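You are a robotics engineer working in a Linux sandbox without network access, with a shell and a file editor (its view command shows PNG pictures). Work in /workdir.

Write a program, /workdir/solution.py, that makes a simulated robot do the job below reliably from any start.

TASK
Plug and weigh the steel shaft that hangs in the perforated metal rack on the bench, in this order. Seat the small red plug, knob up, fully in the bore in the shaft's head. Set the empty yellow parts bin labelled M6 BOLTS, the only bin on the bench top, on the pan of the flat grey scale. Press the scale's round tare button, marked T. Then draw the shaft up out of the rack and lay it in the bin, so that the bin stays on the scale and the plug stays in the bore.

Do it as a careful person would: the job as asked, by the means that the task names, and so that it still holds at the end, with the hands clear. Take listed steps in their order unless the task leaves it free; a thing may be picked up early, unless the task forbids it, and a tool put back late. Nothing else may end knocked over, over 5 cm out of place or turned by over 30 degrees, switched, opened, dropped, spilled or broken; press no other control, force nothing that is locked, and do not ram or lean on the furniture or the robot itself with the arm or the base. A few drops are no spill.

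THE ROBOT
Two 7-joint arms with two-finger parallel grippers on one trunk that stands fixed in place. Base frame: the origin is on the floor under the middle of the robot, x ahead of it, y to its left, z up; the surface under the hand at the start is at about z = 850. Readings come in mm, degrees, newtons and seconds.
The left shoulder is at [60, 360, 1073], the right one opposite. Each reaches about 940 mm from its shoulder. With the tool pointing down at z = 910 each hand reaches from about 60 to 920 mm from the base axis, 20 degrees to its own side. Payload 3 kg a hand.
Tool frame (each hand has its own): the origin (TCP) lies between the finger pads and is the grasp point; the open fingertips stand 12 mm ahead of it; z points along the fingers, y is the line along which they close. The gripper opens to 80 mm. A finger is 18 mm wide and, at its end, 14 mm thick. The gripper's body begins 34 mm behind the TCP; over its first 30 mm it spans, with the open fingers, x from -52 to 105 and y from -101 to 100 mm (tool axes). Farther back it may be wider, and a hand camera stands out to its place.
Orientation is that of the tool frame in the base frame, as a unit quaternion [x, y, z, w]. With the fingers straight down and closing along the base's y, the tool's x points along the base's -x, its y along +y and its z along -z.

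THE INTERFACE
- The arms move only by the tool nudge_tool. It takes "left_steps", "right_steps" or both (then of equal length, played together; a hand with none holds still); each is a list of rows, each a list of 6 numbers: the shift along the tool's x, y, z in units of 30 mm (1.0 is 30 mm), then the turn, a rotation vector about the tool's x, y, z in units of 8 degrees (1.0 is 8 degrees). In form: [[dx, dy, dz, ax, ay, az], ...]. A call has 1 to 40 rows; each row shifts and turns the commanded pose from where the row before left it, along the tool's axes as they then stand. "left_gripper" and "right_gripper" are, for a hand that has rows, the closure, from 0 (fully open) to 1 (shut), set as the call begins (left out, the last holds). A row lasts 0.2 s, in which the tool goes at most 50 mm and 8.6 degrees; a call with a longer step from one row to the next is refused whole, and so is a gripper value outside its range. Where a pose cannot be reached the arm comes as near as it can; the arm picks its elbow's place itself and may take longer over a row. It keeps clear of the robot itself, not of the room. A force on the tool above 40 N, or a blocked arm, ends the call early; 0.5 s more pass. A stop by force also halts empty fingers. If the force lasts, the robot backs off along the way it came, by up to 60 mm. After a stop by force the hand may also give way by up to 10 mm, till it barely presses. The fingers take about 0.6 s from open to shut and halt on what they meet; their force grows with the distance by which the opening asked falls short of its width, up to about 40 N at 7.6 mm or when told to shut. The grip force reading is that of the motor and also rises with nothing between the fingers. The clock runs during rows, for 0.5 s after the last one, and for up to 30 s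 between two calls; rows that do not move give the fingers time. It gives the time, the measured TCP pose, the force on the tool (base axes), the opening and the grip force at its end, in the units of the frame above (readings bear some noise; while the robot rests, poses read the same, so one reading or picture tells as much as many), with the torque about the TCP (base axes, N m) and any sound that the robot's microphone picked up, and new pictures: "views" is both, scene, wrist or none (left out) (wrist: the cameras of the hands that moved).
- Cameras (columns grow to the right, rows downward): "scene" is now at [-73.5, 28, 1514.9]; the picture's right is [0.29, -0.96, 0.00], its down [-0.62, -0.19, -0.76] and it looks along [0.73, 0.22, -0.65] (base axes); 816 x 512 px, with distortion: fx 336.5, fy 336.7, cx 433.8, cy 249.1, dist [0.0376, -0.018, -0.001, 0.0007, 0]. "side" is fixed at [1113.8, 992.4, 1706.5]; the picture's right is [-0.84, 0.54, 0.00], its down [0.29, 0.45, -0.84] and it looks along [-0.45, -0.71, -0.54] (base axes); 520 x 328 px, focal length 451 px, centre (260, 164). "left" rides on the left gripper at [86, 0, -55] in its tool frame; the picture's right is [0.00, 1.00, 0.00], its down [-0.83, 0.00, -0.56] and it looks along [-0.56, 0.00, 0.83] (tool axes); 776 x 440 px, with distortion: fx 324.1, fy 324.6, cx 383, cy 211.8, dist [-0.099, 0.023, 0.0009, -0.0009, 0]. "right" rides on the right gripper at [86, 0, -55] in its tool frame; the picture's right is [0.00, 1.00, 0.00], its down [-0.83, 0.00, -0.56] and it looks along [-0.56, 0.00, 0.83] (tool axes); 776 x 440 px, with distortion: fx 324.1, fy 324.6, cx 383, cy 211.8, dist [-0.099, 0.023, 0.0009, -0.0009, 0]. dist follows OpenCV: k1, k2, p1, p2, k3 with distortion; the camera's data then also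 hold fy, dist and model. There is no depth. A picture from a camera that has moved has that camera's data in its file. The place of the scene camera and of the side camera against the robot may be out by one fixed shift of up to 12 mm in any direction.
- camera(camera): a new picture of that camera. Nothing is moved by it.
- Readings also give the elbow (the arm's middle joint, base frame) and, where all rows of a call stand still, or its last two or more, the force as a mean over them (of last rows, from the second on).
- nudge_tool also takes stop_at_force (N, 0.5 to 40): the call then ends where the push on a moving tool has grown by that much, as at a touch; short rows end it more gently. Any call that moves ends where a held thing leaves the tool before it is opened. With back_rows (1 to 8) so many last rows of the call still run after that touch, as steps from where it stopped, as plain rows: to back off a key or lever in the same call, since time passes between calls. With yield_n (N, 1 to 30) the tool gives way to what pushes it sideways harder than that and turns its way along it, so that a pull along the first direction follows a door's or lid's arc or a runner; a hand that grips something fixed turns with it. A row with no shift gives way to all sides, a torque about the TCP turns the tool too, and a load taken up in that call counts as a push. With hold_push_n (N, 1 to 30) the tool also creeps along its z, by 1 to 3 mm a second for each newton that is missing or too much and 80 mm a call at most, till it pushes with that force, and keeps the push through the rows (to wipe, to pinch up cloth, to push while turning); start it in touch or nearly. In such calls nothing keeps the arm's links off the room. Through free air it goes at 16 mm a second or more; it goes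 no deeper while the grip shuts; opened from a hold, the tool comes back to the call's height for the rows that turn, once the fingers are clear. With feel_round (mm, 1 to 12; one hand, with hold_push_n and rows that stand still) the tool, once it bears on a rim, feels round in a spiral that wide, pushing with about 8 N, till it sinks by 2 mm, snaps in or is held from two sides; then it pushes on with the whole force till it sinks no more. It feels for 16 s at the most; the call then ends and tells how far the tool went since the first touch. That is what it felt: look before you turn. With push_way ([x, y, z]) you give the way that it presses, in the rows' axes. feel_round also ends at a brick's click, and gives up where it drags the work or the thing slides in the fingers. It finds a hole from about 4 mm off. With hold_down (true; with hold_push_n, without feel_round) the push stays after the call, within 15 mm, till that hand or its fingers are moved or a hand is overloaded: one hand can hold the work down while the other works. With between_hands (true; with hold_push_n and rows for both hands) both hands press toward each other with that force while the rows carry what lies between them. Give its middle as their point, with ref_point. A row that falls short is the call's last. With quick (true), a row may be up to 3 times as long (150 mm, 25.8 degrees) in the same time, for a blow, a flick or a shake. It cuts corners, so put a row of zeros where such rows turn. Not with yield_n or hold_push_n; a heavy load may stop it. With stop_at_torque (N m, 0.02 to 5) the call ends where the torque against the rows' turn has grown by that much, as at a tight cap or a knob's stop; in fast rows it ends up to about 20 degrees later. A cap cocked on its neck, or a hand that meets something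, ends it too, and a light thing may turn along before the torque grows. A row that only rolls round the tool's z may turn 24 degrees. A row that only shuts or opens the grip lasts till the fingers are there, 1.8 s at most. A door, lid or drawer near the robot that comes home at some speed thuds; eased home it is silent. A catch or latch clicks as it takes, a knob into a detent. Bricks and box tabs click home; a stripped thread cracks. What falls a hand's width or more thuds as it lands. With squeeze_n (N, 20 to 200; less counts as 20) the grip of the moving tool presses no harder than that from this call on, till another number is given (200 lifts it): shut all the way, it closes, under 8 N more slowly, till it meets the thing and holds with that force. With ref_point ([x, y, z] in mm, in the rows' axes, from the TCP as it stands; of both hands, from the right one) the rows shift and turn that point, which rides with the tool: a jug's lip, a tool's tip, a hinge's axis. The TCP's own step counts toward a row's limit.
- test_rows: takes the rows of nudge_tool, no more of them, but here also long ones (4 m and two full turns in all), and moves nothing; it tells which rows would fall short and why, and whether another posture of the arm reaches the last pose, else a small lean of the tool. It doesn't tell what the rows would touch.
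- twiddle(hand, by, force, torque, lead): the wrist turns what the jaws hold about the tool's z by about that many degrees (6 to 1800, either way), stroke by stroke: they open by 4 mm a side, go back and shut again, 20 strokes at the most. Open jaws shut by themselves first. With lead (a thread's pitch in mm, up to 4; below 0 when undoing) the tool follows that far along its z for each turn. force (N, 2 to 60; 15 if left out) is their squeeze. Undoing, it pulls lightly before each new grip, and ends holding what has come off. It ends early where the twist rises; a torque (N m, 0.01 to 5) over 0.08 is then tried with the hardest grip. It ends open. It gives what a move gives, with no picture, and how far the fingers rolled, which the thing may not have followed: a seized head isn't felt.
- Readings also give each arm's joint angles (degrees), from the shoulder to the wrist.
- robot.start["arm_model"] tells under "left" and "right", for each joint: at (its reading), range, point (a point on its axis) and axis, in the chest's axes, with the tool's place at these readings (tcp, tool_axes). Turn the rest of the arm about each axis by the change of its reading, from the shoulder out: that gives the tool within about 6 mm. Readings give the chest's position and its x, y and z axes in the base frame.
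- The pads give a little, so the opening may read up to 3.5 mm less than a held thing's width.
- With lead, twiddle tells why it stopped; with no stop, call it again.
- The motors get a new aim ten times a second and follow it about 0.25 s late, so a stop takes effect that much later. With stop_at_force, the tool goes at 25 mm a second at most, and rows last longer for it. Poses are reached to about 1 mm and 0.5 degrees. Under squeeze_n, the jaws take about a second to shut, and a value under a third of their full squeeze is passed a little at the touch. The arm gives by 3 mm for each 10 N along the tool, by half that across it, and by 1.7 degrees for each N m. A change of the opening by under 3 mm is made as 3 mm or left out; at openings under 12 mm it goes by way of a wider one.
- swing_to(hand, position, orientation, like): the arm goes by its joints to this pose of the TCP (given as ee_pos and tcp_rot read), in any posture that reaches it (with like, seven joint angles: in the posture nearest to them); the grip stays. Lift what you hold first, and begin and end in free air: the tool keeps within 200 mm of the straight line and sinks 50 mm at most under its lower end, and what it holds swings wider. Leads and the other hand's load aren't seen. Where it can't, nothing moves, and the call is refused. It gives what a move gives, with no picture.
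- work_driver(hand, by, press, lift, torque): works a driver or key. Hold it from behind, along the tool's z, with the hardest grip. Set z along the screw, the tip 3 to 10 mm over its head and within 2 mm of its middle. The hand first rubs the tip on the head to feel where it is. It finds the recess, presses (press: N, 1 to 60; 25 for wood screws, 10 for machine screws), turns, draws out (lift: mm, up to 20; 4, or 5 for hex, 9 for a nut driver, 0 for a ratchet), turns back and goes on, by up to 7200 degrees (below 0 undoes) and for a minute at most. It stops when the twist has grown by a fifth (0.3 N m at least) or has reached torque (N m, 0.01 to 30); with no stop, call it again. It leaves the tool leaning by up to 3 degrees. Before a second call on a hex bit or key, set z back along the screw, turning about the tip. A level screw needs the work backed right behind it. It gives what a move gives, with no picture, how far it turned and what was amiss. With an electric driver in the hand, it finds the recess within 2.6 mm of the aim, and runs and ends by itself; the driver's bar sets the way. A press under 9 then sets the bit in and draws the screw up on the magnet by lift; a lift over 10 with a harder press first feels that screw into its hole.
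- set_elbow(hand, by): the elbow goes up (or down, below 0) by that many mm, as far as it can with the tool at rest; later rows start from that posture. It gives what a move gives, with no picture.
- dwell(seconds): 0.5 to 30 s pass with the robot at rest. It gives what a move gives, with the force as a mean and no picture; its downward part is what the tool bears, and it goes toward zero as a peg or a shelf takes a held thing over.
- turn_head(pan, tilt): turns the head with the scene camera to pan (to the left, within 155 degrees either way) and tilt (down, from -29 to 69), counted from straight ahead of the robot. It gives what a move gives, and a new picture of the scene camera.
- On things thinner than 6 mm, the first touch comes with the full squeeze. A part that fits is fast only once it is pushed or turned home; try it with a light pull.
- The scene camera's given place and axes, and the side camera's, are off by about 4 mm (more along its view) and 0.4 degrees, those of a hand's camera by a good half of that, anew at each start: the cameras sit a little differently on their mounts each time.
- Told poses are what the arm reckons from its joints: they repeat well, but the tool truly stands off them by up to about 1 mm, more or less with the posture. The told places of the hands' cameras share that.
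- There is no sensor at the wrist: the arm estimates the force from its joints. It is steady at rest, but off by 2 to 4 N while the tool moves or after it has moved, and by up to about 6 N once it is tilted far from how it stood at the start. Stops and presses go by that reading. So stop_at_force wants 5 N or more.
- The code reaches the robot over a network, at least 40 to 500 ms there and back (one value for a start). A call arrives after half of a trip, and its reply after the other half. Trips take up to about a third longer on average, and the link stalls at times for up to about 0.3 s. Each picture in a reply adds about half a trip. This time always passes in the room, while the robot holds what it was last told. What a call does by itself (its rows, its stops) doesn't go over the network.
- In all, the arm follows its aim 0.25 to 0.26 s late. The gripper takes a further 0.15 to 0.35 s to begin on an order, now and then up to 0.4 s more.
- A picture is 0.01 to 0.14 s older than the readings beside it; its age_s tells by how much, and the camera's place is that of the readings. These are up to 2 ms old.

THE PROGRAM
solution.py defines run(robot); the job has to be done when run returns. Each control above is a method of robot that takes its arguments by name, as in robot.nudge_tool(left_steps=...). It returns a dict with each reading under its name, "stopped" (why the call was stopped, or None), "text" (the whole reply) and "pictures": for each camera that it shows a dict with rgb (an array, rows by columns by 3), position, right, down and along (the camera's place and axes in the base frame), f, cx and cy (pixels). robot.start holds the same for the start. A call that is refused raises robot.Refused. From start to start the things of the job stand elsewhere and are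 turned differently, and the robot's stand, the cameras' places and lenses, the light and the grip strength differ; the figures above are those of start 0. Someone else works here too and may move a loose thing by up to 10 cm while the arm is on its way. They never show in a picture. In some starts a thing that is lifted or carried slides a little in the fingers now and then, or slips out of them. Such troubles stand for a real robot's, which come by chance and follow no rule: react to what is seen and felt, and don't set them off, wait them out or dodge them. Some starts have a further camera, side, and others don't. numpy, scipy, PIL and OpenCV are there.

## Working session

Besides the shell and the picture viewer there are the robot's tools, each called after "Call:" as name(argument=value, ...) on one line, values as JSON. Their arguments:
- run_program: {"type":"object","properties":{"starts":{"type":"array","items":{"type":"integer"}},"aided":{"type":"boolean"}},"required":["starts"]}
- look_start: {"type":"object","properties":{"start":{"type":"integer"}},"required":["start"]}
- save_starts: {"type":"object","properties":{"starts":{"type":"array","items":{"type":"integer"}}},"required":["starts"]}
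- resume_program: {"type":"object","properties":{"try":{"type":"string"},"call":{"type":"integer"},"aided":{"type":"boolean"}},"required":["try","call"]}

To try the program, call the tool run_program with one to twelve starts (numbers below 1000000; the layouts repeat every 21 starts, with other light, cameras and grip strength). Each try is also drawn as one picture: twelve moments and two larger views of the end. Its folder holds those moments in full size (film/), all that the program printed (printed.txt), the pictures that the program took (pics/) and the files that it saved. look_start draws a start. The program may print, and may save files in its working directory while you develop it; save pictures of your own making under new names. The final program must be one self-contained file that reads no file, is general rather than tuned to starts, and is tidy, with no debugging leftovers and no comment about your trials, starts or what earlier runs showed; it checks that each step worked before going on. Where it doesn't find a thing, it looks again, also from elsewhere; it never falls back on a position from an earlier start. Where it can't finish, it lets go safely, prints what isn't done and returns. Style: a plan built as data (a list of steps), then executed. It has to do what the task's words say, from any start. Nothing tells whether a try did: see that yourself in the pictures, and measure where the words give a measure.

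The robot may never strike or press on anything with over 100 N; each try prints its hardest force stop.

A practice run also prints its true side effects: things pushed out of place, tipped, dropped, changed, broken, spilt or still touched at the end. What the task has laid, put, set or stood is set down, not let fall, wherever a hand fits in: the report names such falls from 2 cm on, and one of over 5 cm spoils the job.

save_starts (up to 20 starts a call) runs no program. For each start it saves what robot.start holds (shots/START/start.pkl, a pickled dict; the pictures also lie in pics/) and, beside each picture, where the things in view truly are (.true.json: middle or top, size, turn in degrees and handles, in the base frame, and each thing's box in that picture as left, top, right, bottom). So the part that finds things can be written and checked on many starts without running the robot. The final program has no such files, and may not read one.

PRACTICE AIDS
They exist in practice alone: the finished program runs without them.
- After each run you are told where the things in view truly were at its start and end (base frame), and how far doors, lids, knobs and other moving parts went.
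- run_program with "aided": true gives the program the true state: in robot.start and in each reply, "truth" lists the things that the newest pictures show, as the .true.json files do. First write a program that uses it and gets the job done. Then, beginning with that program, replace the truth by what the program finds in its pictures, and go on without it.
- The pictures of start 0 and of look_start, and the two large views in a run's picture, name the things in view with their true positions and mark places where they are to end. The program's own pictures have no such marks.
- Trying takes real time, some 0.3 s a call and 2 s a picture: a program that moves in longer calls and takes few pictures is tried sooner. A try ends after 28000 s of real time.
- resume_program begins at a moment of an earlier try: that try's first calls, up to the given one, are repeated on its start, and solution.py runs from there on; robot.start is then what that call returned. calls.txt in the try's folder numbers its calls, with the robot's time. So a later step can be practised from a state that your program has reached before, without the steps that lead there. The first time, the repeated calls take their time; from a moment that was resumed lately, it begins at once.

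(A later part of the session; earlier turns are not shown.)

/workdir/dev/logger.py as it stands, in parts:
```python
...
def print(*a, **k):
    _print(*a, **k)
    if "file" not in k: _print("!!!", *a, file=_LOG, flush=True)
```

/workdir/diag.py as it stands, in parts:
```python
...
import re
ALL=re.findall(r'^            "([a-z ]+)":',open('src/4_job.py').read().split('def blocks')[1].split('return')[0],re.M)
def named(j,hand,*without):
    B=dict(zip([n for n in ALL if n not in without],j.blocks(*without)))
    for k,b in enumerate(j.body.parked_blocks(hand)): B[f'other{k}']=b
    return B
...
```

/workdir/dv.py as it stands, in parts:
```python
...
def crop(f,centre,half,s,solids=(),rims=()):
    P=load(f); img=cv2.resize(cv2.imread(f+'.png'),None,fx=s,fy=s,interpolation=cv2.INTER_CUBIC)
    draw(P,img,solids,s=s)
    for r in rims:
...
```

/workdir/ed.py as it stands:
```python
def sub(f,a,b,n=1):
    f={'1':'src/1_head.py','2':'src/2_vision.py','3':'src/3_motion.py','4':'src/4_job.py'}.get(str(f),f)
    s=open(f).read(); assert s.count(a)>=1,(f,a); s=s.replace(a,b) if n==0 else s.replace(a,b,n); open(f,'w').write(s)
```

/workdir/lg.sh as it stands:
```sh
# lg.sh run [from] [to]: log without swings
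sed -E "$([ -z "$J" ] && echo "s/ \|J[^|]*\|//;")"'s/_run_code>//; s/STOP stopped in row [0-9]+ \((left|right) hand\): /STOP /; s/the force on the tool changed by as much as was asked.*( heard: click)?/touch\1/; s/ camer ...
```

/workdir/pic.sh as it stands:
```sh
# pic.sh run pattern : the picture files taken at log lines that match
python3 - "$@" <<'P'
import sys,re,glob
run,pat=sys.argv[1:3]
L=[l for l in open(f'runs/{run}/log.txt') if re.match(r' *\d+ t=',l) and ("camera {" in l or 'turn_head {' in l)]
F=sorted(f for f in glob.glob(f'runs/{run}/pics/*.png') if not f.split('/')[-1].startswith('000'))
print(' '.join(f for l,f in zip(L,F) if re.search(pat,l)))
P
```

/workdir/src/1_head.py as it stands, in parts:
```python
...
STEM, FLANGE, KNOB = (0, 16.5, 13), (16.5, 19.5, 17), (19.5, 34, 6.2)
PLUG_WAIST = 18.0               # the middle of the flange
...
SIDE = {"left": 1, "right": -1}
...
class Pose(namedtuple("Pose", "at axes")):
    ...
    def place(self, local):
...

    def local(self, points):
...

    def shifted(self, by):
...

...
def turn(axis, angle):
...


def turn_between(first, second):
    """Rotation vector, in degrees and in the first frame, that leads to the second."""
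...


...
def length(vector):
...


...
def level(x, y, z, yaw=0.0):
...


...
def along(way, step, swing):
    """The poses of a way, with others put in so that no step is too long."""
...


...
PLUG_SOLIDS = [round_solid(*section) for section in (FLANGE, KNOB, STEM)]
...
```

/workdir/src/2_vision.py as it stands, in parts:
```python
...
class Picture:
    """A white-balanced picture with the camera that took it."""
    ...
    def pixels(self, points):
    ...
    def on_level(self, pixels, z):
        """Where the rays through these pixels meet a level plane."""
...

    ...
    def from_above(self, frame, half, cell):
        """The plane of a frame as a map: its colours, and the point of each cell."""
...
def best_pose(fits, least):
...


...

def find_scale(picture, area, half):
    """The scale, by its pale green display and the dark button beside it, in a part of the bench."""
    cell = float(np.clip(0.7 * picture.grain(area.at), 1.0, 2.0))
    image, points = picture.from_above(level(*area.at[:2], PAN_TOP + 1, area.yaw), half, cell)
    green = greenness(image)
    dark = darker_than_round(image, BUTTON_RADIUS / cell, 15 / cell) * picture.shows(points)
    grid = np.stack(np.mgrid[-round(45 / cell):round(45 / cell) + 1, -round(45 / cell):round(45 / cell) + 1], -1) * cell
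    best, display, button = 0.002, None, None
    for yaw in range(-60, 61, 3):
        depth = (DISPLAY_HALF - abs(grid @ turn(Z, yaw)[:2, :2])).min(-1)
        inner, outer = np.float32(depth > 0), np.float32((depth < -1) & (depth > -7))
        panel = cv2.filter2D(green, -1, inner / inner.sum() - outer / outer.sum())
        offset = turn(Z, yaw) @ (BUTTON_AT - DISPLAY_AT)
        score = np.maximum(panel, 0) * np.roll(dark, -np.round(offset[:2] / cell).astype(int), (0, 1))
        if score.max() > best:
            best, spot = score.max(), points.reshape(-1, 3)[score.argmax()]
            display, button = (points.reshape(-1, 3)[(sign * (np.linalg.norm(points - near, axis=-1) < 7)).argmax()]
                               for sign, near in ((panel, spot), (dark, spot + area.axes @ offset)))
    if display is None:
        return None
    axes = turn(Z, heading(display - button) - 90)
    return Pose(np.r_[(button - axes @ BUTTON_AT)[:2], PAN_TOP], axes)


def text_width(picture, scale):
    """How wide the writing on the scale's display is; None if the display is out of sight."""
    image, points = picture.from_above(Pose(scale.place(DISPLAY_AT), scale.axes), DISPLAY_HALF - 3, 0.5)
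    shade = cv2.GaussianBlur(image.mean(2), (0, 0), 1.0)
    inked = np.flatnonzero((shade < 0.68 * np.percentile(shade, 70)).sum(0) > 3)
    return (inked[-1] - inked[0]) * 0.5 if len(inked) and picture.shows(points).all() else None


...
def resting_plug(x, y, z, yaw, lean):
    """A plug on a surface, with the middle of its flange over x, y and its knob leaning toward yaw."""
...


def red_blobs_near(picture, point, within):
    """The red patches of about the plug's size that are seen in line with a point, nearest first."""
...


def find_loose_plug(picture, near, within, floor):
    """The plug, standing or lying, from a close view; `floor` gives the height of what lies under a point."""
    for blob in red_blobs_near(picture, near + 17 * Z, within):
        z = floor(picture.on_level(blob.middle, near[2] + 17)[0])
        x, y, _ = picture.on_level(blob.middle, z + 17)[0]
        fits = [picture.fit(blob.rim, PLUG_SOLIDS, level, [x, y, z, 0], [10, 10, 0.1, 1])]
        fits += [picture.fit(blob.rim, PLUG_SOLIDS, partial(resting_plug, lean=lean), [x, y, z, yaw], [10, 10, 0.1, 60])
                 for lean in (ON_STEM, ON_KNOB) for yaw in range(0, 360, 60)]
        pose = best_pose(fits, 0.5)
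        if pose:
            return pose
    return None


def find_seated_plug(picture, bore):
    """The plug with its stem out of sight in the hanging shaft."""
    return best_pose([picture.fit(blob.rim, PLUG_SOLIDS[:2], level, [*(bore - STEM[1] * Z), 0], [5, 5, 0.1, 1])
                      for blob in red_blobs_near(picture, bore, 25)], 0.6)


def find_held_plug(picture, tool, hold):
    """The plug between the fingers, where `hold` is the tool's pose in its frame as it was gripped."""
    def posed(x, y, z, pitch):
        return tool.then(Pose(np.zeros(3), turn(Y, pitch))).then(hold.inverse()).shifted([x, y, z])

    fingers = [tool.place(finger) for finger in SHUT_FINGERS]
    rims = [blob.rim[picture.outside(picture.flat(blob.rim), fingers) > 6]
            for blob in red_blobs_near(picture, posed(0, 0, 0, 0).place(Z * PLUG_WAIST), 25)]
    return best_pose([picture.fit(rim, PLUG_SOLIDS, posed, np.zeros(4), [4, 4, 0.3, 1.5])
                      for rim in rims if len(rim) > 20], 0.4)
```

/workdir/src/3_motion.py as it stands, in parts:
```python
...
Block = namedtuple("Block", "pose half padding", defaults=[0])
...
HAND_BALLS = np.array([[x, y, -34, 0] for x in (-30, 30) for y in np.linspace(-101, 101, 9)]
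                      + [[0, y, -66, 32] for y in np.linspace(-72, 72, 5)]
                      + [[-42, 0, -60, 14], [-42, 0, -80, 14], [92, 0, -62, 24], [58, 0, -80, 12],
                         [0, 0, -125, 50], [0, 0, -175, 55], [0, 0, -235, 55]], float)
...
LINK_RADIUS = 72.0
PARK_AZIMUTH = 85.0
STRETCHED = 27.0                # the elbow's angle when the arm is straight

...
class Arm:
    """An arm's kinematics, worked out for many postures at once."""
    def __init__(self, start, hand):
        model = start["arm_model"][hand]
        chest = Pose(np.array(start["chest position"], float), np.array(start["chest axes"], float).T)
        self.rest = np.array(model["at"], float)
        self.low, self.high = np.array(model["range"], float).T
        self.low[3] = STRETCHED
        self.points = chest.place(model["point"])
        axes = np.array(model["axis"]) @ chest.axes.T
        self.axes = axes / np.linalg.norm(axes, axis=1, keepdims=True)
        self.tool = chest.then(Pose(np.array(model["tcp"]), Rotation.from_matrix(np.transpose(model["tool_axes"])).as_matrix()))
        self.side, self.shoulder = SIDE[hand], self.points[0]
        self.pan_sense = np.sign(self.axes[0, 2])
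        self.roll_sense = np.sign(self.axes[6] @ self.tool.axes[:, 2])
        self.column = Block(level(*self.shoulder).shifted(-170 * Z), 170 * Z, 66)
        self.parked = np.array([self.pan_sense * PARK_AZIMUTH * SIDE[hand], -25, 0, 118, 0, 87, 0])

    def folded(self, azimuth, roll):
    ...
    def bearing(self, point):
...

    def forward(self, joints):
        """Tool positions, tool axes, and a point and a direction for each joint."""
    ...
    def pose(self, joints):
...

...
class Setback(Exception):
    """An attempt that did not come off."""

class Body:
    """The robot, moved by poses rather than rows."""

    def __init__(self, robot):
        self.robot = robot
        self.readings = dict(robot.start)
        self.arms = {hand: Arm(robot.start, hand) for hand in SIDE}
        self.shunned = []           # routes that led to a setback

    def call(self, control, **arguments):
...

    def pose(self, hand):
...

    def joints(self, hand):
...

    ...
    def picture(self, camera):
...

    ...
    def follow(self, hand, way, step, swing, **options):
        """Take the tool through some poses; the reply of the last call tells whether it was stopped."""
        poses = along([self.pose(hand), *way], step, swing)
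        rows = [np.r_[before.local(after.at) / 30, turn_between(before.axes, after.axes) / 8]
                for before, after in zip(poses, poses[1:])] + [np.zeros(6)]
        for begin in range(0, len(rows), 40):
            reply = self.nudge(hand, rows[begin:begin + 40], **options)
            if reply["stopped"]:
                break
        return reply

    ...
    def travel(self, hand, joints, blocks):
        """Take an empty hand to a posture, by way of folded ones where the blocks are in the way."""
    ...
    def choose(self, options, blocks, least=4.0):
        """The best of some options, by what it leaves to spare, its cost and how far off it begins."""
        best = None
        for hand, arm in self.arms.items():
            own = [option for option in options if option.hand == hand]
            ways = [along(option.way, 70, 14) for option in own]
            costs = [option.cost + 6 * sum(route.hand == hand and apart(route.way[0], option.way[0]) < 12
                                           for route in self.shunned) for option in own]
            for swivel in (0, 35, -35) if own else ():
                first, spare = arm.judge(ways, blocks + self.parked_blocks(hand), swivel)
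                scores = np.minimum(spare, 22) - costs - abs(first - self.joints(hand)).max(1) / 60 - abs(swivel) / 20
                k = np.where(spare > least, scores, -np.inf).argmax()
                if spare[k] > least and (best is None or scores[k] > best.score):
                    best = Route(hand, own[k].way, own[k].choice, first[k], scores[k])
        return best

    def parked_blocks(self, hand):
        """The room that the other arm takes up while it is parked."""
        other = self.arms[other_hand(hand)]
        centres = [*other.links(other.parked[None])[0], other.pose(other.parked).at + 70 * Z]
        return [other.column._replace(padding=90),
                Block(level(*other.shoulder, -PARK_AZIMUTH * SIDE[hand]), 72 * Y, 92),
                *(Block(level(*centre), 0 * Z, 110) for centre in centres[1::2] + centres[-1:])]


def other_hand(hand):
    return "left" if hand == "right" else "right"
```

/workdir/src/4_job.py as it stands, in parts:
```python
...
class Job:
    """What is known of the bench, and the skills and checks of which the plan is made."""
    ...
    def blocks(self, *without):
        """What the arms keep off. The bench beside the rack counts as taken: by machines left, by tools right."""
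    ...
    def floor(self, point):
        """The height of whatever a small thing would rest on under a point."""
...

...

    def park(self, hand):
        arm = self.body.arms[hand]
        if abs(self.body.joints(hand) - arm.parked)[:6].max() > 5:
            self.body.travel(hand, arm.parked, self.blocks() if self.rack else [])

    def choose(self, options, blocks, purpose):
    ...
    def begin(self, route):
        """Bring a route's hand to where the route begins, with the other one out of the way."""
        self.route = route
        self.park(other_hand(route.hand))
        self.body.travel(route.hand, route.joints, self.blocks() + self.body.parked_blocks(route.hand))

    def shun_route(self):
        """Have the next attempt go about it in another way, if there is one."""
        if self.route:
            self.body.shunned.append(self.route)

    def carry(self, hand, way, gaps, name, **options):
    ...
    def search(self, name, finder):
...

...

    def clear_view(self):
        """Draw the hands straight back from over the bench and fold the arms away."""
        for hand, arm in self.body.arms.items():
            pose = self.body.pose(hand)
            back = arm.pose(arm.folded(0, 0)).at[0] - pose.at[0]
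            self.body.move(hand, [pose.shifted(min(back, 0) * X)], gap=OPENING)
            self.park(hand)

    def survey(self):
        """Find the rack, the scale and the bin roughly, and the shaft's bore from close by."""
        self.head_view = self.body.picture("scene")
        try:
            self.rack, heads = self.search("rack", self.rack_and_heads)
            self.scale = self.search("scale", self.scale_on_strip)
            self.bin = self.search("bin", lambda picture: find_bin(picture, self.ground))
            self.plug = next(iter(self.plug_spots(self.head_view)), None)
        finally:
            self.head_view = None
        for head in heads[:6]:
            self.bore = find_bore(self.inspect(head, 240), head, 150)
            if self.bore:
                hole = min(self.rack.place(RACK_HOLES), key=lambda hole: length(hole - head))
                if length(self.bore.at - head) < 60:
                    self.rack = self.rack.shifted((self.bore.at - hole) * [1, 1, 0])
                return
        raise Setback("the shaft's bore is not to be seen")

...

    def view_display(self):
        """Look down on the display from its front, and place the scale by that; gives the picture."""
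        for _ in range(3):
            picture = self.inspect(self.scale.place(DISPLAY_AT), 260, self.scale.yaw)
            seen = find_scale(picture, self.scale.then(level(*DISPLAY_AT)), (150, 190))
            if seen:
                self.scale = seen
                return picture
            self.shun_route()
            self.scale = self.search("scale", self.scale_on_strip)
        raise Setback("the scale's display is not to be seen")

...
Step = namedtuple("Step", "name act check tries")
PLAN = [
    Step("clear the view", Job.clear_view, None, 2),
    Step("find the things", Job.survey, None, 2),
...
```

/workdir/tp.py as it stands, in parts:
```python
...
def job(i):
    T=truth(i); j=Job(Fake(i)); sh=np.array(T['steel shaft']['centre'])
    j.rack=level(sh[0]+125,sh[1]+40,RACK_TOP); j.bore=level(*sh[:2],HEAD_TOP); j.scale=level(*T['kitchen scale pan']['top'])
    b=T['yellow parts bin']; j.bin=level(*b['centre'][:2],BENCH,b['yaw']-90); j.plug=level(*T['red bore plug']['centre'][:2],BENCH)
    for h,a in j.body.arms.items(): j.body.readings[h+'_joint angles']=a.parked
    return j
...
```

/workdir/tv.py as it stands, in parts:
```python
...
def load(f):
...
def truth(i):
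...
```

```bash
cd /workdir && python3 - <<'E'
from ed import sub
s=open('src/3_motion.py').read()
a=s.index('    def parked_blocks'); b=s.index('def other_hand')
s=s[:a].rstrip()+'''

    def can_follow(self, hand, way):
        """Whether the robot itself finds a way in reach from where the hand is."""
        rows = rows_through([self.pose(hand), *way])
        return f"{hand} hand would fall short" not in self.call("test_rows", **{f"{hand}_steps": rows[:40].tolist()})


'''+s[b:]
open('src/3_motion.py','w').write(s)
sub(3,'''        poses = along([self.pose(hand), *way], step, swing)
        rows = [np.r_[before.local(after.at) / 30, turn_between(before.axes, after.axes) / 8]
                for before, after in zip(poses, poses[1:])] + [np.zeros(6)]
''','''        rows = np.r_[rows_through(along([self.pose(hand), *way], step, swing)), np.zeros((1, 6))]
''')
sub(3,'''class Body:
''','''def rows_through(poses):
    return np.array([np.r_[before.local(after.at) / 30, turn_between(before.axes, after.axes) / 8]
                     for before, after in zip(poses, poses[1:])])


class Body:
''')
sub(3,'''        self.parked = np.array([self.pan_sense * PARK_AZIMUTH * SIDE[hand], -25, 0, 118, 0, 87, 0])
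''','''        self.parked_blocks = [self.column._replace(padding=92),
                              Block(level(*self.shoulder).shifted(640 * Z), np.array([150, 150, 0]), 150)]

    def parked(self, azimuth):
        """The posture with the hand raised over the shoulder, which is narrowest toward the azimuth."""
        return np.array([self.pan_sense * azimuth, -45, 0, 80, 0, 87, 0], float)
''')
sub(3,'PARK_AZIMUTH = 85.0\n','')
sub(3,'blocks + self.parked_blocks(hand), swivel','blocks + self.arms[other_hand(hand)].parked_blocks, swivel')
sub(4,'''    def park(self, hand):
        arm = self.body.arms[hand]
        if abs(self.body.joints(hand) - arm.parked)[:6].max() > 5:
            self.body.travel(hand, arm.parked, self.blocks() if self.rack else [])
''','''    def travel(self, hand, joints):
        self.body.travel(hand, joints, self.body.arms[other_hand(hand)].parked_blocks + (self.blocks() if self.rack else []))

    def park(self, hand, azimuth=0.0):
        parked = self.body.arms[hand].parked(azimuth)
        if abs(self.body.joints(hand) - parked)[:6].max() > 10:
            self.travel(hand, parked)
''')
sub(4,'''        self.route = route
        self.park(other_hand(route.hand))
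        self.body.travel(route.hand, route.joints, self.blocks() + self.body.parked_blocks(route.hand))
''','''        self.route = route
        other = self.body.arms[other_hand(route.hand)]
        trail = np.concatenate([pose.place(HAND_BALLS[:, :3]) for pose in route.way])
        nearest = min(trail, key=lambda point: length(point - other.shoulder))
        self.park(other_hand(route.hand), other.bearing(nearest) if length(nearest - other.shoulder) < 300 else 0)
        self.travel(route.hand, route.joints)
        if len(route.way) > 1 and not self.body.can_follow(route.hand, route.way):
            raise Setback(f"the {route.hand} arm cannot go the way that was chosen")
''')
s=open('src/4_job.py').read()
a=s.index('    def clear_view'); b=s.index('    def survey')
s=s[:a]+s[b:]
open('src/4_job.py','w').write(s)
sub(4,'Step("clear the view", Job.clear_view, None, 2)','Step("clear the view", Job.hands_clear, None, 2)')
sub('tp.py','a.parked','a.parked(0)')
sub('diag.py','j.body.parked_blocks(hand)','j.body.arms[other_hand(hand)].parked_blocks')
E
cat > t2.py <<'E'
import pickle
exec(''.join(open(f'src/{n}.py').read() for n in('1_head','2_vision','3_motion')))
np.set_printoptions(precision=0,suppress=True)
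st=pickle.load(open('shots/5/start.pkl','rb'))
a=Arm(st,'left'); q=a.parked(0); print(a.forward(q[None])[2][0], a.pose(q).at, a.pose(q).place(HAND_BALLS[:,:3]).min(0))
E
python3 t2.py; (python3 tp.py 1 5 9 11 > /tmp/a.txt &  python3 tp.py 15 17 18 19 > /tmp/b.txt; wait); cat /tmp/a.txt /tmp/b.txt | sed 's/ lean=0//; s/hold=//; s/ higher=0//; s/ steep=0//; s/ slant=0//; s/ tilt=0//'
```

```text
[[  60.  360. 1073.]
 [  60.  360. 1073.]
 [-164.  360. 1297.]
 [-105.  360. 1355.]
 [  47.  360. 1717.]
 [  47.  360. 1717.]
 [ 185.  360. 1735.]] [ 270.  360. 1682.] [  70.  259. 1637.]
1 [ 550. -368.] PLUG r 10 -180/165@35 pick=-132 goal=bore put=-51 0.5s
    LAY ['r 8 azimuth=29 spin=180 early=1', 'r 9 azimuth=-76 spin=180 early=1']
    BIN -161 r 11 wall=1 spin=180 tilt=15 goal=90/0@868 sweep=-109 under_way=0 4.6s
    TARE r 2 
5 [600.  82.] PLUG l 19 -180/150@36 pick=-10 goal=bore put=-27 0.9s
    LAY ['l 12 azimuth=18 spin=180 early=0', 'r 13 azimuth=9 spin=180 early=0']
    BIN 120 r 24 wall=1 spin=0 goal=90/0@868 sweep=-30 under_way=None 3.0s
    TARE l 12 
9 [550. 232.] PLUG l 19 -180/150@36 pick=-17 goal=bore put=10 0.9s
    LAY ['l 12 azimuth=15 spin=180 early=0', 'r 14 azimuth=5 spin=180 early=0']
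    BIN 107 r 32 wall=1 spin=0 goal=90/0@868 sweep=-17 under_way=None 2.9s
    TARE l 12 
11 [ 750. -168.] PLUG r 18 -180/150@36 pick=-31 goal=bore put=16 0.6s
    LAY ['r -0 azimuth=31 spin=0 early=0', 'r 14 azimuth=1 spin=180 early=0']
    BIN 101 r 20 wall=1 spin=0 goal=90/0@868 sweep=-11 under_way=None 2.8s
    TARE r 5 
15 [ 550. -368.] PLUG r 14 -180/165@35 pick=-138 goal=bore put=-51 0.6s
    LAY ['r 8 azimuth=29 spin=180 early=1', 'r 9 azimuth=-76 spin=180 early=1']
    BIN 100 r -0 wall=1 spin=0 tilt=-15 goal=90/0@868 sweep=-10 under_way=-100 5.9s
    TARE r 2 
17 [550.  32.] PLUG l 19 -180/150@36 pick=-42 goal=bore put=-9 0.9s
    LAY ['l 12 azimuth=-4 spin=180 early=0', 'l 12 azimuth=11 spin=180 early=0']
    BIN 100 r 18 wall=1 spin=0 tilt=-15 goal=90/0@868 sweep=-10 under_way=None 6.0s
    TARE l 11 
18 [600. 282.] PLUG l 19 -180/150@36 pick=-14 goal=bore put=-8 1.0s
    LAY ['l 12 azimuth=22 spin=180 early=0', 'r 14 azimuth=5 spin=180 early=0']
    BIN -69 r 34 wall=-1 spin=180 goal=-90/0@868 sweep=-21 under_way=None 2.8s
    TARE r 12 
19 [600.  82.] PLUG l 19 -180/150@36 pick=-69 goal=bore put=-27 0.8s
    LAY ['l 12 azimuth=18 spin=180 early=0', 'r 13 azimuth=9 spin=180 early=0']
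    BIN -113 r 20 wall=-1 spin=180 tilt=-15 goal=-90/0@868 sweep=23 under_way=None 5.7s
    TARE l 12 
```

```bash
cd /workdir && cat tv.py | head -20; cat dv.py | head -30; sh lg.sh 015_start7 10 97 | grep -E "settle|loose|share|choose|move" | cut -c1-130 | head -70; sh lg.sh 015_start6 | grep -E "settle|loose|share|TRUE plug|!!!" | cut -c1-130 | head -50
```

```text
import json,pickle,glob,time,sys
exec(open('src/1_head.py').read()+open('src/2_vision.py').read())
np.set_printoptions(precision=1,suppress=True,linewidth=200)
def load(f):
    d=json.load(open(f+'.json')); d['rgb']=cv2.imread(f+'.png')[...,::-1]; return Picture(d)
def truth(i):
    T={}
    for f in glob.glob(f'shots/{i}/pics/*.true.json'):
        for t in json.load(open(f))['things']: T[t['name']]=t
    return T
if __name__=='__main__':
  for i in range(int(sys.argv[1]),int(sys.argv[2])):
    T=truth(i); sh=np.array(T['steel shaft']['centre']); P=load(f'shots/{i}/pics/000_scene')
    t=time.time(); r=find_rack(P); t1=time.time()
    s=f'{i} '
    if r:
        s+=f'rack {(r.pose.at-sh)[:2]-[125,40]} {r.pose.yaw:.0f} {r.share:.2f} '
        h=likely_heads(P,r.pose); s+=f'head#{[length((x-sh)[:2])<40 for x in h+[sh]].index(True)} '
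        sc=find_scale(P,r.pose.shifted(r.pose.axes@[-RACK_HALF[0]-STRIP/2,0,0]),(STRIP/2+20,800))
        s+=f"scale {(sc.at-T['kitchen scale pan']['top'])[:2]} {sc.yaw:.0f} {text_width(P,sc)} " if sc else 'no scale '
from tv import *
def draw(P,img,solids,col=(0,255,0),s=1):
    for so in solids:
        px=(P.pixels(so)+0.5)*s-0.5; h=cv2.convexHull(px.astype(np.float32))
        cv2.polylines(img,[np.round(h*16).astype(np.int32)],True,col,1,cv2.LINE_AA,4)
def crop(f,centre,half,s,solids=(),rims=()):
    P=load(f); img=cv2.resize(cv2.imread(f+'.png'),None,fx=s,fy=s,interpolation=cv2.INTER_CUBIC)
    draw(P,img,solids,s=s)
    for r in rims:
        for p in r: cv2.circle(img,tuple(np.round((p+0.5)*s-0.5).astype(int).tolist()),1,(255,255,0),-1)
    img=cv2.copyMakeBorder(img,*[half*s]*4,cv2.BORDER_CONSTANT); x,y=(np.clip(centre,0,P.size)*s).astype(int)
    return img[y:y+2*half*s,x:x+2*half*s]
        share 0.80/0.6
        share 0.85/0.5
      find_loose_plug -> [ 768.2 -377.8  850. ] yaw 0.0 (0.5s)
      choose(168) -> None (0.5s)
      choose(168) -> None (0.4s)
      choose(336) -> ('right', 20, 'hold=0/155@[ 0.   0.  35.7] pick=-1 goal=pan put=27 lean=0 steep=0 slant=4') (1.0s)
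 17 t=36 seat_plug>take_plug>move r [ 711.5 -376.4  920. ] F[-1.8 -1.3 -0.8] g49.9
 18 t=36 take_plug>settle>picture 'right'}
        share 0.50/0.5
      find_loose_plug -> [ 765.1 -377.9  849.9] yaw -0.1 (0.5s)
 19 t=37 take_plug>settle>move r [ 707.8 -377.   919.7] F[-0.3 -0.6 -2.8] g49.9
 20 t=37 take_plug>settle>picture 'right'}
        share 0.48/0.5
      find_loose_plug -> None (0.7s)
        share 0.86/0.5
      find_loose_plug -> [ 768.4 -378.1  850. ] yaw -0.0 (0.7s)
      choose(168) -> None (0.5s)
      choose(168) -> None (0.5s)
      choose(336) -> ('right', 20, 'hold=0/155@[ 0.   0.  35.7] pick=-26 goal=pan put=27 lean=0 steep=0 slant=4') (0.9s)
 29 t=56 seat_plug>take_plug>move r [ 716.8 -352.5  919.6] F[-2.8  0.  -1.5] g49.9
 30 t=56 take_plug>settle>picture 'right'}
        share 0.50/0.5
      find_loose_plug -> None (0.5s)
        share 0.87/0.5
      find_loose_plug -> [ 768.  -378.5  850. ] yaw 0.0 (0.5s)
      choose(168) -> None (0.5s)
      choose(168) -> None (0.5s)
      choose(336) -> ('right', 19, 'hold=0/155@[ 0.   0.  35.7] pick=24 goal=pan put=27 lean=0 steep=0 slant=4') (1.1s)
 39 t=77 seat_plug>take_plug>move r [ 714.9 -401.3  919.4] F[-2.  -0.9 -1.6] g49.9
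 40 t=77 take_plug>settle>picture 'right'}
        share 0.51/0.5
      find_loose_plug -> [ 764.8 -379.1  849.9] yaw 0.1 (0.5s)
 41 t=79 take_plug>settle>move r [ 712.7 -402.6  919.8] F[ 0.  -0.3 -1.1] g49.9
 42 t=79 take_plug>settle>picture 'right'}
        share 0.50/0.5
      find_loose_plug -> None (0.6s)
        share 0.87/0.5
      find_loose_plug -> [ 768.6 -378.8  850. ] yaw -0.0 (0.5s)
      choose(168) -> None (0.5s)
      choose(168) -> None (0.5s)
      choose(336) -> ('right', 19, 'hold=0/170@[ 0.   0.  34.4] pick=-2 goal=pan put=27 lean=0 steep=0 slant=4') (1.0s)
 51 t=96 seat_plug>take_plug>move r [ 745.  -379.   917.7] F[-0.7 -1.2 -1.7] g49.9
 52 t=96 take_plug>settle>picture 'right'}
        share 0.49/0.5
      find_loose_plug -> None (0.7s)
        share 0.88/0.5
      find_loose_plug -> [ 768.6 -377.9  850. ] yaw 0.0 (0.6s)
      choose(168) -> None (0.5s)
      choose(168) -> None (0.6s)
      choose(336) -> ('right', 18, 'hold=0/170@[ 0.   0.  34.4] pick=-26 goal=pan put=27 lean=0 steep=0 slant=4') (1.1s)
 61 t=114 seat_plug>take_plug>move r [ 747.6 -368.1  918.3] F[ 0.   0.6 -0.6] g49.9
 62 t=114 take_plug>settle>picture 'right'}
        share 0.46/0.5
      find_loose_plug -> None (0.6s)
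        share 0.88/0.5
      find_loose_plug -> [ 768.7 -378.1  850. ] yaw 0.0 (0.6s)
      choose(168) -> None (0.5s)
      choose(168) -> None (0.5s)
      choose(336) -> ('right', 18, 'hold=-180/150@[ 0.   0.  35.9] pick=-26 goal=pan put=27 lean=0 steep=0 slant=0') (1.1s)
 71 t=136 seat_plug>take_plug>move r [ 768.3 -378.2  919.7] F[-2.4  1.4 -1.4] g49.9
 72 t=136 take_plug>settle>picture 'right'}
        share 0.61/0.5
      find_loose_plug -> [ 782.1 -384.5  875.2] yaw 163.0 lean 126.5 (0.8s)
        share 0.92/0.5
      find_loose_plug -> [ 769.2 -380.2  850. ] yaw 0.0 (0.4s)
      choose(168) -> None (0.5s)
      choose(168) -> None (0.5s)
      choose(336) -> ('right', 21, 'hold=-180/150@[ 0.   0.  35.9] pick=-2 goal=pan put=27 lean=0 steep=0 slant=0') (1.0s)
 77 t=147 seat_plug>take_plug>move r [ 768.8 -380.1  919.1] F[-0.4 -0.2 -1.9] g49.9
 78 t=147 take_plug>settle>picture 'right'}
          TRUE plug [561.0, -355.0, 867.0] -44.0 0
        share 0.28/0.2
        share 0.82/0.6
        share 0.82/0.6
        share 0.78/0.5
      find_loose_plug -> [ 563.5 -353.8  850. ] yaw 0.0 (0.7s)
        share 0.86/0.6
 20 t=34 take_plug>settle>picture 'left'}
        share 0.53/0.5
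      find_loose_plug -> [ 577.2 -359.9  875.2] yaw 157.9 lean 126.5 (0.8s)
!!! seat the plug in the shaft's bore: the plug is not where it was
        share 0.83/0.5
      find_loose_plug -> [ 563.9 -355.   850. ] yaw 0.0 (0.4s)
        share 0.84/0.6
 30 t=48 take_plug>settle>picture 'left'}
        share 0.56/0.5
      find_loose_plug -> [ 571.9 -367.6  875.2] yaw 122.2 lean 126.5 (0.8s)
!!! seat the plug in the shaft's bore: the plug is not where it was
        share 0.84/0.5
      find_loose_plug -> [ 564.2 -355.3  850. ] yaw 0.0 (0.5s)
        share 0.88/0.6
 40 t=63 take_plug>settle>picture 'left'}
        share 0.50/0.5
      find_loose_plug -> None (0.5s)
!!! seat the plug in the shaft's bore: the plug is not where it was
        share 0.82/0.5
      find_loose_plug -> [ 562.5 -352.7  850. ] yaw -0.0 (0.6s)
        share 0.85/0.6
 60 t=100 take_plug>settle>picture 'left'}
        share 0.47/0.5
      find_loose_plug -> None (0.5s)
!!! seat the plug in the shaft's bore: the plug is not where it was
        share 0.84/0.5
      find_loose_plug -> [ 562.4 -352.7  850. ] yaw -0.0 (0.5s)
        share 0.89/0.6
 80 t=138 take_plug>settle>picture 'left'}
        share 0.50/0.5
      find_loose_plug -> None (0.5s)
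!!! seat the plug in the shaft's bore: the plug is not where it was
        share 0.83/0.5
      find_loose_plug -> [ 562.4 -352.7  850. ] yaw -0.0 (0.6s)
        share 0.86/0.6
100 t=177 take_plug>settle>picture 'left'}
        share 0.53/0.5
      find_loose_plug -> [ 577.7 -359.2  875.2] yaw 161.1 lean 126.5 (0.8s)
!!! seat the plug in the shaft's bore: the plug is not where it was
        share 0.84/0.5
      find_loose_plug -> [ 564.  -354.9  850. ] yaw 0.0 (0.6s)
        share 0.86/0.6
110 t=192 take_plug>settle>picture 'left'}
```

```bash
cd /workdir && cat > t4.py <<'E'
from dv import *
import subprocess
ims=[]
for run,true,idx in (('015_start7',(768,-379),(0,5,7)),('015_start6',(561,-355),(0,2,4))):
    F=subprocess.run(['sh','pic.sh',run,'take_plug>settle>picture'],capture_output=True,text=True).stdout.split()
    for k in idx:
        f=F[k][:-4]; P=load(f); pose=level(*true,850)
        bl=red_blobs_near(P,pose.at+17*Z,60)
        ims.append(crop(f,P.pixels(pose.at+17*Z),75,3,[pose.place(s) for s in PLUG_SOLIDS],[b.rim for b in bl[:1]]))
cv2.imwrite('v/a.png',np.vstack([np.hstack(ims[:3]),np.hstack(ims[3:])]))
E
python3 t4.py
```

```text
(no output)
```

View /workdir/v/a.png

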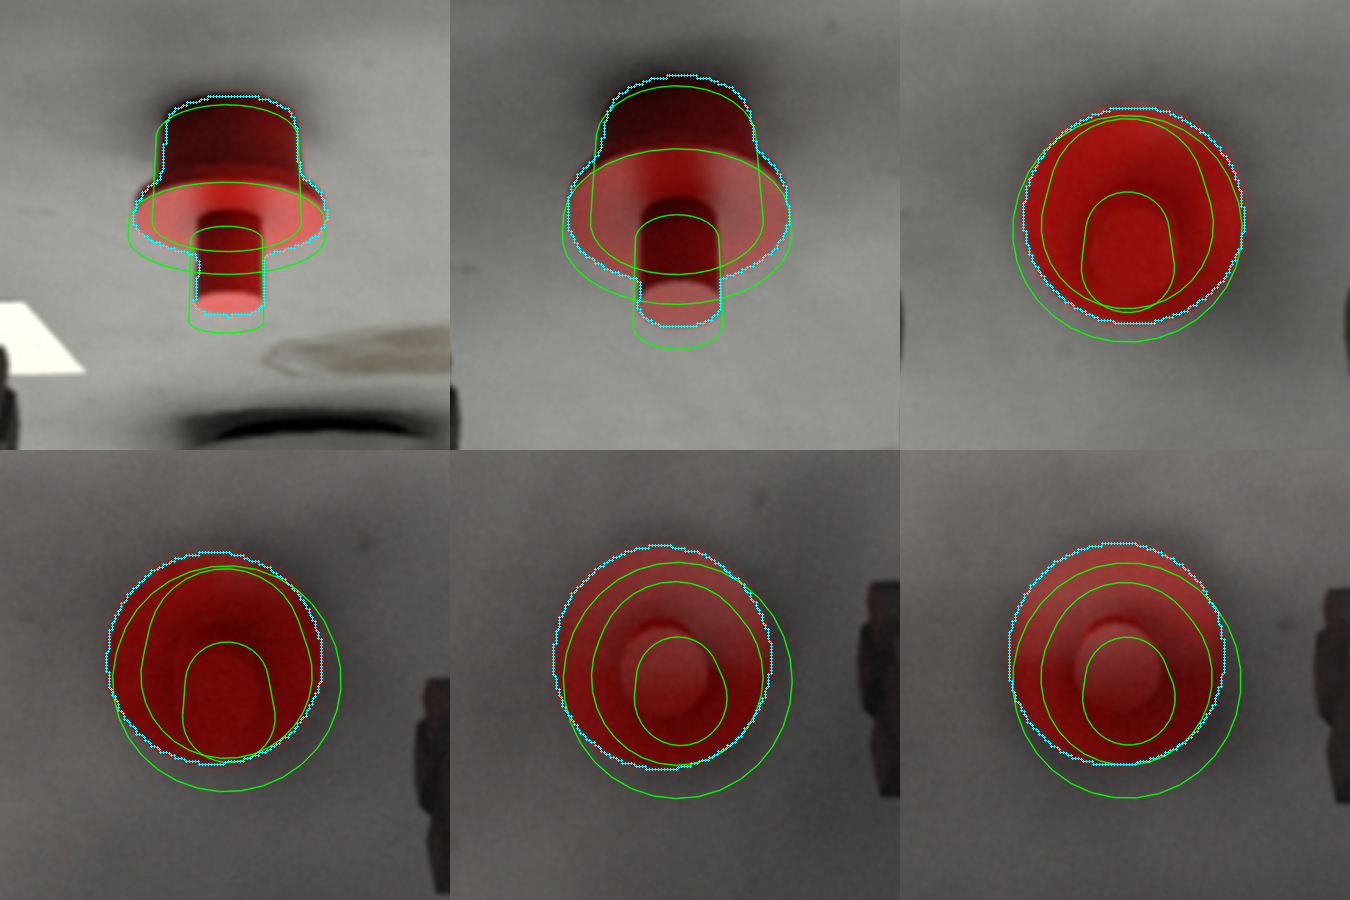

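```bash
cd /workdir && python3 - <<'E'
from ed import sub
s=open('src/2_vision.py').read()
a=s.index('def find_loose_plug'); b=s.index('def find_held_plug')
s=s[:a]+'''def find_loose_plug(picture, near, within, floor):
    """The plug, standing or lying, from a close view; `floor` gives the height of what lies under a point."""
    for blob in red_blobs_near(picture, near + 17 * Z, within):
        z = floor(picture.on_level(blob.middle, near[2] + 17)[0])
        x, y, _ = picture.on_level(blob.middle, z + 17)[0]
        standing = picture.fit(blob.rim, PLUG_SOLIDS, level, [x, y, z, 0], [10, 10, 1, 1])
        lying = (picture.fit(blob.rim, PLUG_SOLIDS, partial(resting_plug, lean=lean), [x, y, z, yaw], [10, 10, 1, 60])
                 for lean in (ON_STEM, ON_KNOB) for yaw in range(0, 360, 60))
        pose = standing.pose if standing.share > 0.85 else best_pose([standing, *lying], 0.55)
        if pose:
            return resting_plug(*pose.place(PLUG_WAIST * Z)[:2], z, pose.yaw, pose.lean)
    return None


def find_seated_plug(picture, bore):
    """The plug with its stem out of sight in the hanging shaft."""
    seat = bore - STEM[1] * Z
    pose = best_pose([picture.fit(blob.rim, PLUG_SOLIDS[:2], level, [*seat, 0], [5, 5, 1, 1])
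                      for blob in red_blobs_near(picture, bore, 25)], 0.6)
    return pose and level(*pose.at[:2], seat[2])


'''+s[b:]
open('src/2_vision.py','w').write(s)
E
cat > t5.py <<'E'
from tv import *
import re,os
_b=best_pose; S=[]
_f=Picture.fit
def fit(*a,**k):
    r=_f(*a,**k); S.append(r); return r
Picture.fit=fit
for run in sorted(os.listdir('runs')):
    if run<'014' or run>'015z' : continue
    L=open(f'runs/{run}/log.txt').read().split('\n'); F=sorted(f for f in glob.glob(f'runs/{run}/pics/*.png') if not f.split('/')[-1].startswith('000'))
    k=-1; T=None; out=[]
    for n,l in enumerate(L):
        m=re.search(r'TRUE plug \[(.*)\] \S+ (\S+)',l)
        if m: T=np.array(eval(m[1])); tilt=m[2]
        if re.match(r' *\d+ t=',l) and ("camera {" in l or 'turn_head {' in l):
            k+=1
            if ('take_plug>settle' in l or 'close_up' in l) and len(out)<7 and k<len(F):
                P=load(F[k][:-4]); z=850 if T[2]<875 else 868; S.clear()
                p=find_loose_plug(P,np.r_[T[:2],z],60,lambda q:z)
                out.append('None' if p is None else f"{(p.place(17*Z)-T)[:2]} l{p.lean:.0f}/{tilt} dz{S[0].pose.at[2]-z:.0f} {S[0].share:.2f}"+(f"/{max(s.share for s in S[1:]):.2f}" if len(S)>1 else ''))
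    print(run,' | '.join(out))
E
python3 t5.py
```

```text
014_start0 [ 0.4 -0.7] l0/0 dz-1 0.98 | [-0.9 -0.7] l0/0 dz0 0.97 | [-1.9 -0.4] l126/126 dz2 0.70/0.96 | [-0.4 -0.5] l126/126 dz4 0.42/0.90 | [-1.9 -0.7] l126/126 dz2 0.70/0.95 | [-0.4 -0.5] l126/126 dz4 0.43/0.93 | [-1.9 -0.5] l126/126 dz2 0.71/0.95
014_start1 [-1.6  0.2] l0/0 dz-2 0.96 | [-1.7  0.1] l0/0 dz-2 0.96 | [-1.7  0.2] l0/0 dz-1 0.97 | [-1.6  0.1] l0/0 dz-2 0.97 | [-1.6  0.1] l0/0 dz-1 0.97 | [-1.7  0.2] l0/0 dz-1 0.97 | [-1.7  0.1] l0/0 dz-2 0.96
014_start2 [0.9 0.5] l0/0 dz0 0.98 | [0.1 1.2] l0/0 dz0 0.97
014_start3 [ 1.3 -2.2] l0/0 dz2 0.97 | [ 1.4 -1.1] l0/0 dz3 0.97 | [-1.9 -0.2] l0/0 dz1 0.98 | [ 2.2 -0.6] l0/0 dz3 0.96 | [ 1.9 -0.3] l0/0 dz3 0.96 | [-2.   0.3] l0/0 dz1 0.98 | [1.8 0.2] l0/0 dz3 0.96
014_start4 [ 1.1 -1.4] l0/0 dz-2 0.95 | [-2.2 -0.8] l0/0 dz-4 0.95 | [-2.2 -0.6] l0/0 dz-4 0.96 | [-0.2 -1.2] l0/0 dz-3 0.94 | [-0.9  1.5] l0/0 dz-5 0.93 | [ 1.6 -0.5] l0/0 dz-2 0.96 | [-0.9  1.7] l0/0 dz-6 0.92
014_start5 [-1.4  1.2] l0/0 dz-2 0.97 | [-0.  -0.9] l0/0 dz-1 0.97 | [-0. -1.] l0/0 dz-1 0.96
015_start0 [ 0.4 -0.5] l0/0 dz-1 0.98 | [-0.7 -0.5] l0/0 dz0 0.97
015_start1 [-1.6  0.1] l0/0 dz-2 0.97 | [ 0.3 -0.8] l0/0 dz-1 0.89
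015_start3 [ 1.1 -2.4] l0/0 dz2 0.96 | [ 1.4 -1.1] l0/0 dz3 0.97
015_start4 [ 1.3 -1.3] l0/0 dz-2 0.95 | [4.4 1.7] l0/0 dz-2 0.91 | [4.6 1.9] l0/0 dz-2 0.91 | [0.8 3.1] l0/0 dz-3 0.87 | [-0.3  1.7] l0/0 dz-5 0.93
015_start5 [-1.7  1.2] l0/0 dz-1 0.97 | [-0.1 -0.8] l0/0 dz-1 0.96 | [ 0.  -1.1] l0/0 dz-1 0.97
015_start6 [2.8 1. ] l0/0 dz-3 0.89 | [1.8 1.1] l0/0 dz-7 0.84/0.59 | [ 3.  -0.3] l0/0 dz-2 0.89 | [2.4 0.6] l0/0 dz-6 0.83/0.61 | [ 3.3 -0.4] l0/0 dz-2 0.90 | [ 3.3 -0.8] l0/0 dz-6 0.91 | [1.9 2.3] l0/0 dz-3 0.92
015_start7 [0.4 1.6] l0/0 dz-3 0.92 | [4.3 0.6] l0/0 dz-4 0.87 | [4.3 0.7] l0/0 dz-5 0.85 | [0.7 1.2] l0/0 dz-3 0.93 | [ 3.9 -1.6] l0/0 dz-4 0.86 | [0.3 0.8] l0/0 dz-3 0.94 | [3.6 2.7] l0/0 dz-5 0.88
015_start8 [0.8 0.7] l0/0 dz-0 0.98 | [0.1 1.4] l0/0 dz-0 0.97 | [-0.6 -1.3] l0/0 dz-1 0.98 | [-1.9  0.1] l0/0 dz0 0.97 | [ 0.  -2.1] l0/0 dz-0 0.98 | [-0.9  0.3] l0/0 dz1 0.97 | [-0.7  0.4] l0/0 dz0 0.97
```

```bash
cd /workdir && python3 - <<'E'
from ed import sub
sub(2,'[x, y, z, 0], [10, 10, 1, 1])','[x, y, z, 0], [10, 10, 2, 1])')
sub(2,'[x, y, z, yaw], [10, 10, 1, 60])','[x, y, z, yaw], [10, 10, 2, 60])')
sub(2,'''[*seat, 0], [5, 5, 1, 1])''','''[*seat, 0], [5, 5, 2, 1])''')
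sub(2,'''    return pose and level(*pose.at[:2], seat[2])''','''    return level(*pose.at[:2], seat[2]) if pose and abs(pose.at[2] - seat[2]) < 11 else None''')
sub(4,'''                   abs(tilt - 28) / 8 + (abs(pick) + abs(put)) / 60)''','''                   abs(tilt - 28) / 8 + (abs(pick) + abs(put)) / 60 + 8 * (spin == 0))''')
E
cat > t6.py <<'E'
from tv import *
import re,os
src=open('src/2_vision.py').read(); src=src[src.index('def find_scale'):src.index('def text_width')].replace('0.002','0.00001').replace("    axes = turn(Z, heading","    global BEST; BEST=(round(float(best)*1000,1),)\n    axes = turn(Z, heading")
exec(src)
def score(P,area,half,true):
    r=find_scale(P,area,half)
    if r is None: return 'None'
    ok=length((r.at-true)[:2])<30
    return ('+' if ok else '-')+str(BEST[0])
out=[]
for i in range(40):
    T=truth(i); pan=np.array(T['kitchen scale pan']['top']); P=load(f'shots/{i}/pics/000_scene')
    mid=pan+[-15,252,0]
    out.append(f"{i}:"+score(P,level(*mid),(178,800),pan)+'/'+score(P,level(*(pan+[-15,450,0])),(178,380),pan)+'/'+score(P,level(*(pan+[-15,-500,0])),(178,400),pan))
print(' '.join(out))
for run in sorted(os.listdir('runs')):
    if run<'014' or run>'015z' : continue
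    L=open(f'runs/{run}/log.txt').read().split('\n'); F=sorted(f for f in glob.glob(f'runs/{run}/pics/*.png') if not f.split('/')[-1].startswith('000'))
    k=-1; out=[]; i=int(run.split('start')[1]); pan=np.array(truth(i)['kitchen scale pan']['top'])
    for n,l in enumerate(L):
        if re.match(r' *\d+ t=',l) and ("camera {" in l or 'turn_head {' in l):
            k+=1
            if k<len(F) and 'scene' not in F[k] and len(out)<9:
                P=load(F[k][:-4])
                if 'view_display' in l: out.append('D'+score(P,level(*(pan-[104,0,0])),(150,190),pan))
                elif 'inspect' in l: out.append('o'+score(P,level(*(pan+[-15,252,0])),(178,800),pan))
    print(run,' '.join(out))
E
python3 t6.py
```

```text
0:+7.2/-4.5/-1.6 1:+8.9/-3.2/-3.2 2:+10.5/-4.1/-1.5 3:+13.9/-6.9/-1.5 4:+10.2/-3.0/-1.5 5:-10.6/-10.6/-1.4 6:+10.1/-4.3/-2.5 7:+6.5/-3.0/-1.6 8:+7.1/-2.5/-2.0 9:+9.0/-3.9/-0.8 10:+8.2/-2.5/-1.4 11:+10.1/-3.5/-1.7 12:+5.9/-6.2/-1.4 13:+11.5/-2.7/-1.9 14:+6.8/-3.5/-1.7 15:+7.0/-2.6/-4.3 16:+9.1/-6.9/-1.4 17:+10.3/-4.0/-1.5 18:+13.1/-5.4/-1.4 19:+12.2/-2.8/-1.8 20:+11.3/-2.6/-1.1 21:+10.4/-5.2/-1.6 22:+11.2/-2.7/-1.5 23:+13.6/-5.6/-0.9 24:+9.8/-4.3/-1.3 25:+7.4/-4.5/-1.8 26:+13.0/-3.2/-1.2 27:+10.6/-4.0/-1.3 28:+6.5/-3.6/-1.5 29:+5.3/-3.1/-1.7 30:+15.3/-6.4/-0.8 31:+10.4/-2.3/-2.0 32:+9.9/-3.0/-2.6 33:+6.4/-2.9/-1.5 34:+14.9/-4.3/-1.8 35:+9.0/-3.2/-2.0 36:+8.8/-1.6/-1.4 37:+8.8/-7.4/-2.0 38:+9.3/-3.9/-1.3 39:+12.8/-3.6/-1.6
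014_start0 o-1.9 o-1.6 o+23.8 o+24.0 o+24.2 o-2.9 o-2.7 o+23.7 o+23.9
014_start1 o-3.6 o-1.0 o-2.3 o-1.6 o-1.9 o-1.8 o-1.2 o-0.9 o-1.0
014_start2 o-1.6 o-1.7 D+8.4 o+16.8 o-0.9 D+9.2 D+11.2 o+5.5
014_start3 o-2.2 o-1.1 o+12.0 o+12.0 D+8.4 o+19.0 o+2.0 D+9.9 D+9.8
014_start4 o-2.6 o+2.7 o+7.5 o+12.5 o+12.3 o+12.2 o+11.8 o+11.8 o+12.2
014_start5 o-1.2 o+13.1 D+14.2 o+23.2 o-2.1 D+8.0 D+16.4 o+11.8
015_start0 o-2.0 o-1.4 D+12.2 o-2.7 o-2.4 D+11.2 D+11.2 o+9.5
015_start1 o-4.9 o-1.5 D-1.6 D-0.8 D-0.4 D-1.6 D-1.7 D-4.4 D-1.8
015_start3 o-4.8 o-1.0 D+9.0 o+18.5 o+1.9 D+9.1 D+9.6 o-15.2
015_start4 o-2.2 o+2.9 o+6.0 D+9.7 o+21.1 o+20.1 o+20.6 o+20.3 D+11.9
015_start5 o-1.3 o+12.4 D+14.7 o+22.6 o+2.1 D+7.8 D+10.8 o+5.9 o+4.8
015_start6 o-2.1 o+1.2 o-1.2 o-1.6 o+9.6 o+8.7 o+10.5 o-1.6 o-1.5
015_start7 o-1.3 o-3.8 o+4.0 o-3.1 o-3.8 o-2.4 o+4.3 o-1.3 o-1.2
015_start8 o-1.7 o-1.3 o+9.8 o+9.4 D+10.3 o-2.1 o+6.0 D+10.2 D+11.6
```

```bash
cd /workdir && cat > t7.py <<'E'
from tv import *
import subprocess
ims=[]
def top(P,pan):
    im,_=P.from_above(level(*(pan+[-18,0,1])),(140,125),1.0)
    return np.clip(im[::-1,::-1,::-1]*1.2,0,255).astype(np.uint8)
for i in (0,5,12,29,33):
    pan=np.array(truth(i)['kitchen scale pan']['top']); ims.append(top(load(f'shots/{i}/pics/000_scene'),pan))
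for run,k in (('014_start2',0),('015_start0',0),('015_start3',1),('015_start5',1),('015_start8',2)):
    F=subprocess.run(['sh','pic.sh',run,'view_display>inspect'],capture_output=True,text=True).stdout.split()
    pan=np.array(truth(int(run.split('start')[1]))['kitchen scale pan']['top']); ims.append(top(load(F[k][:-4]),pan))
cv2.imwrite('v/a.png',np.vstack([np.hstack(ims[:5]),np.hstack(ims[5:])]))
E
python3 t7.py
```

```text
(no output)
```

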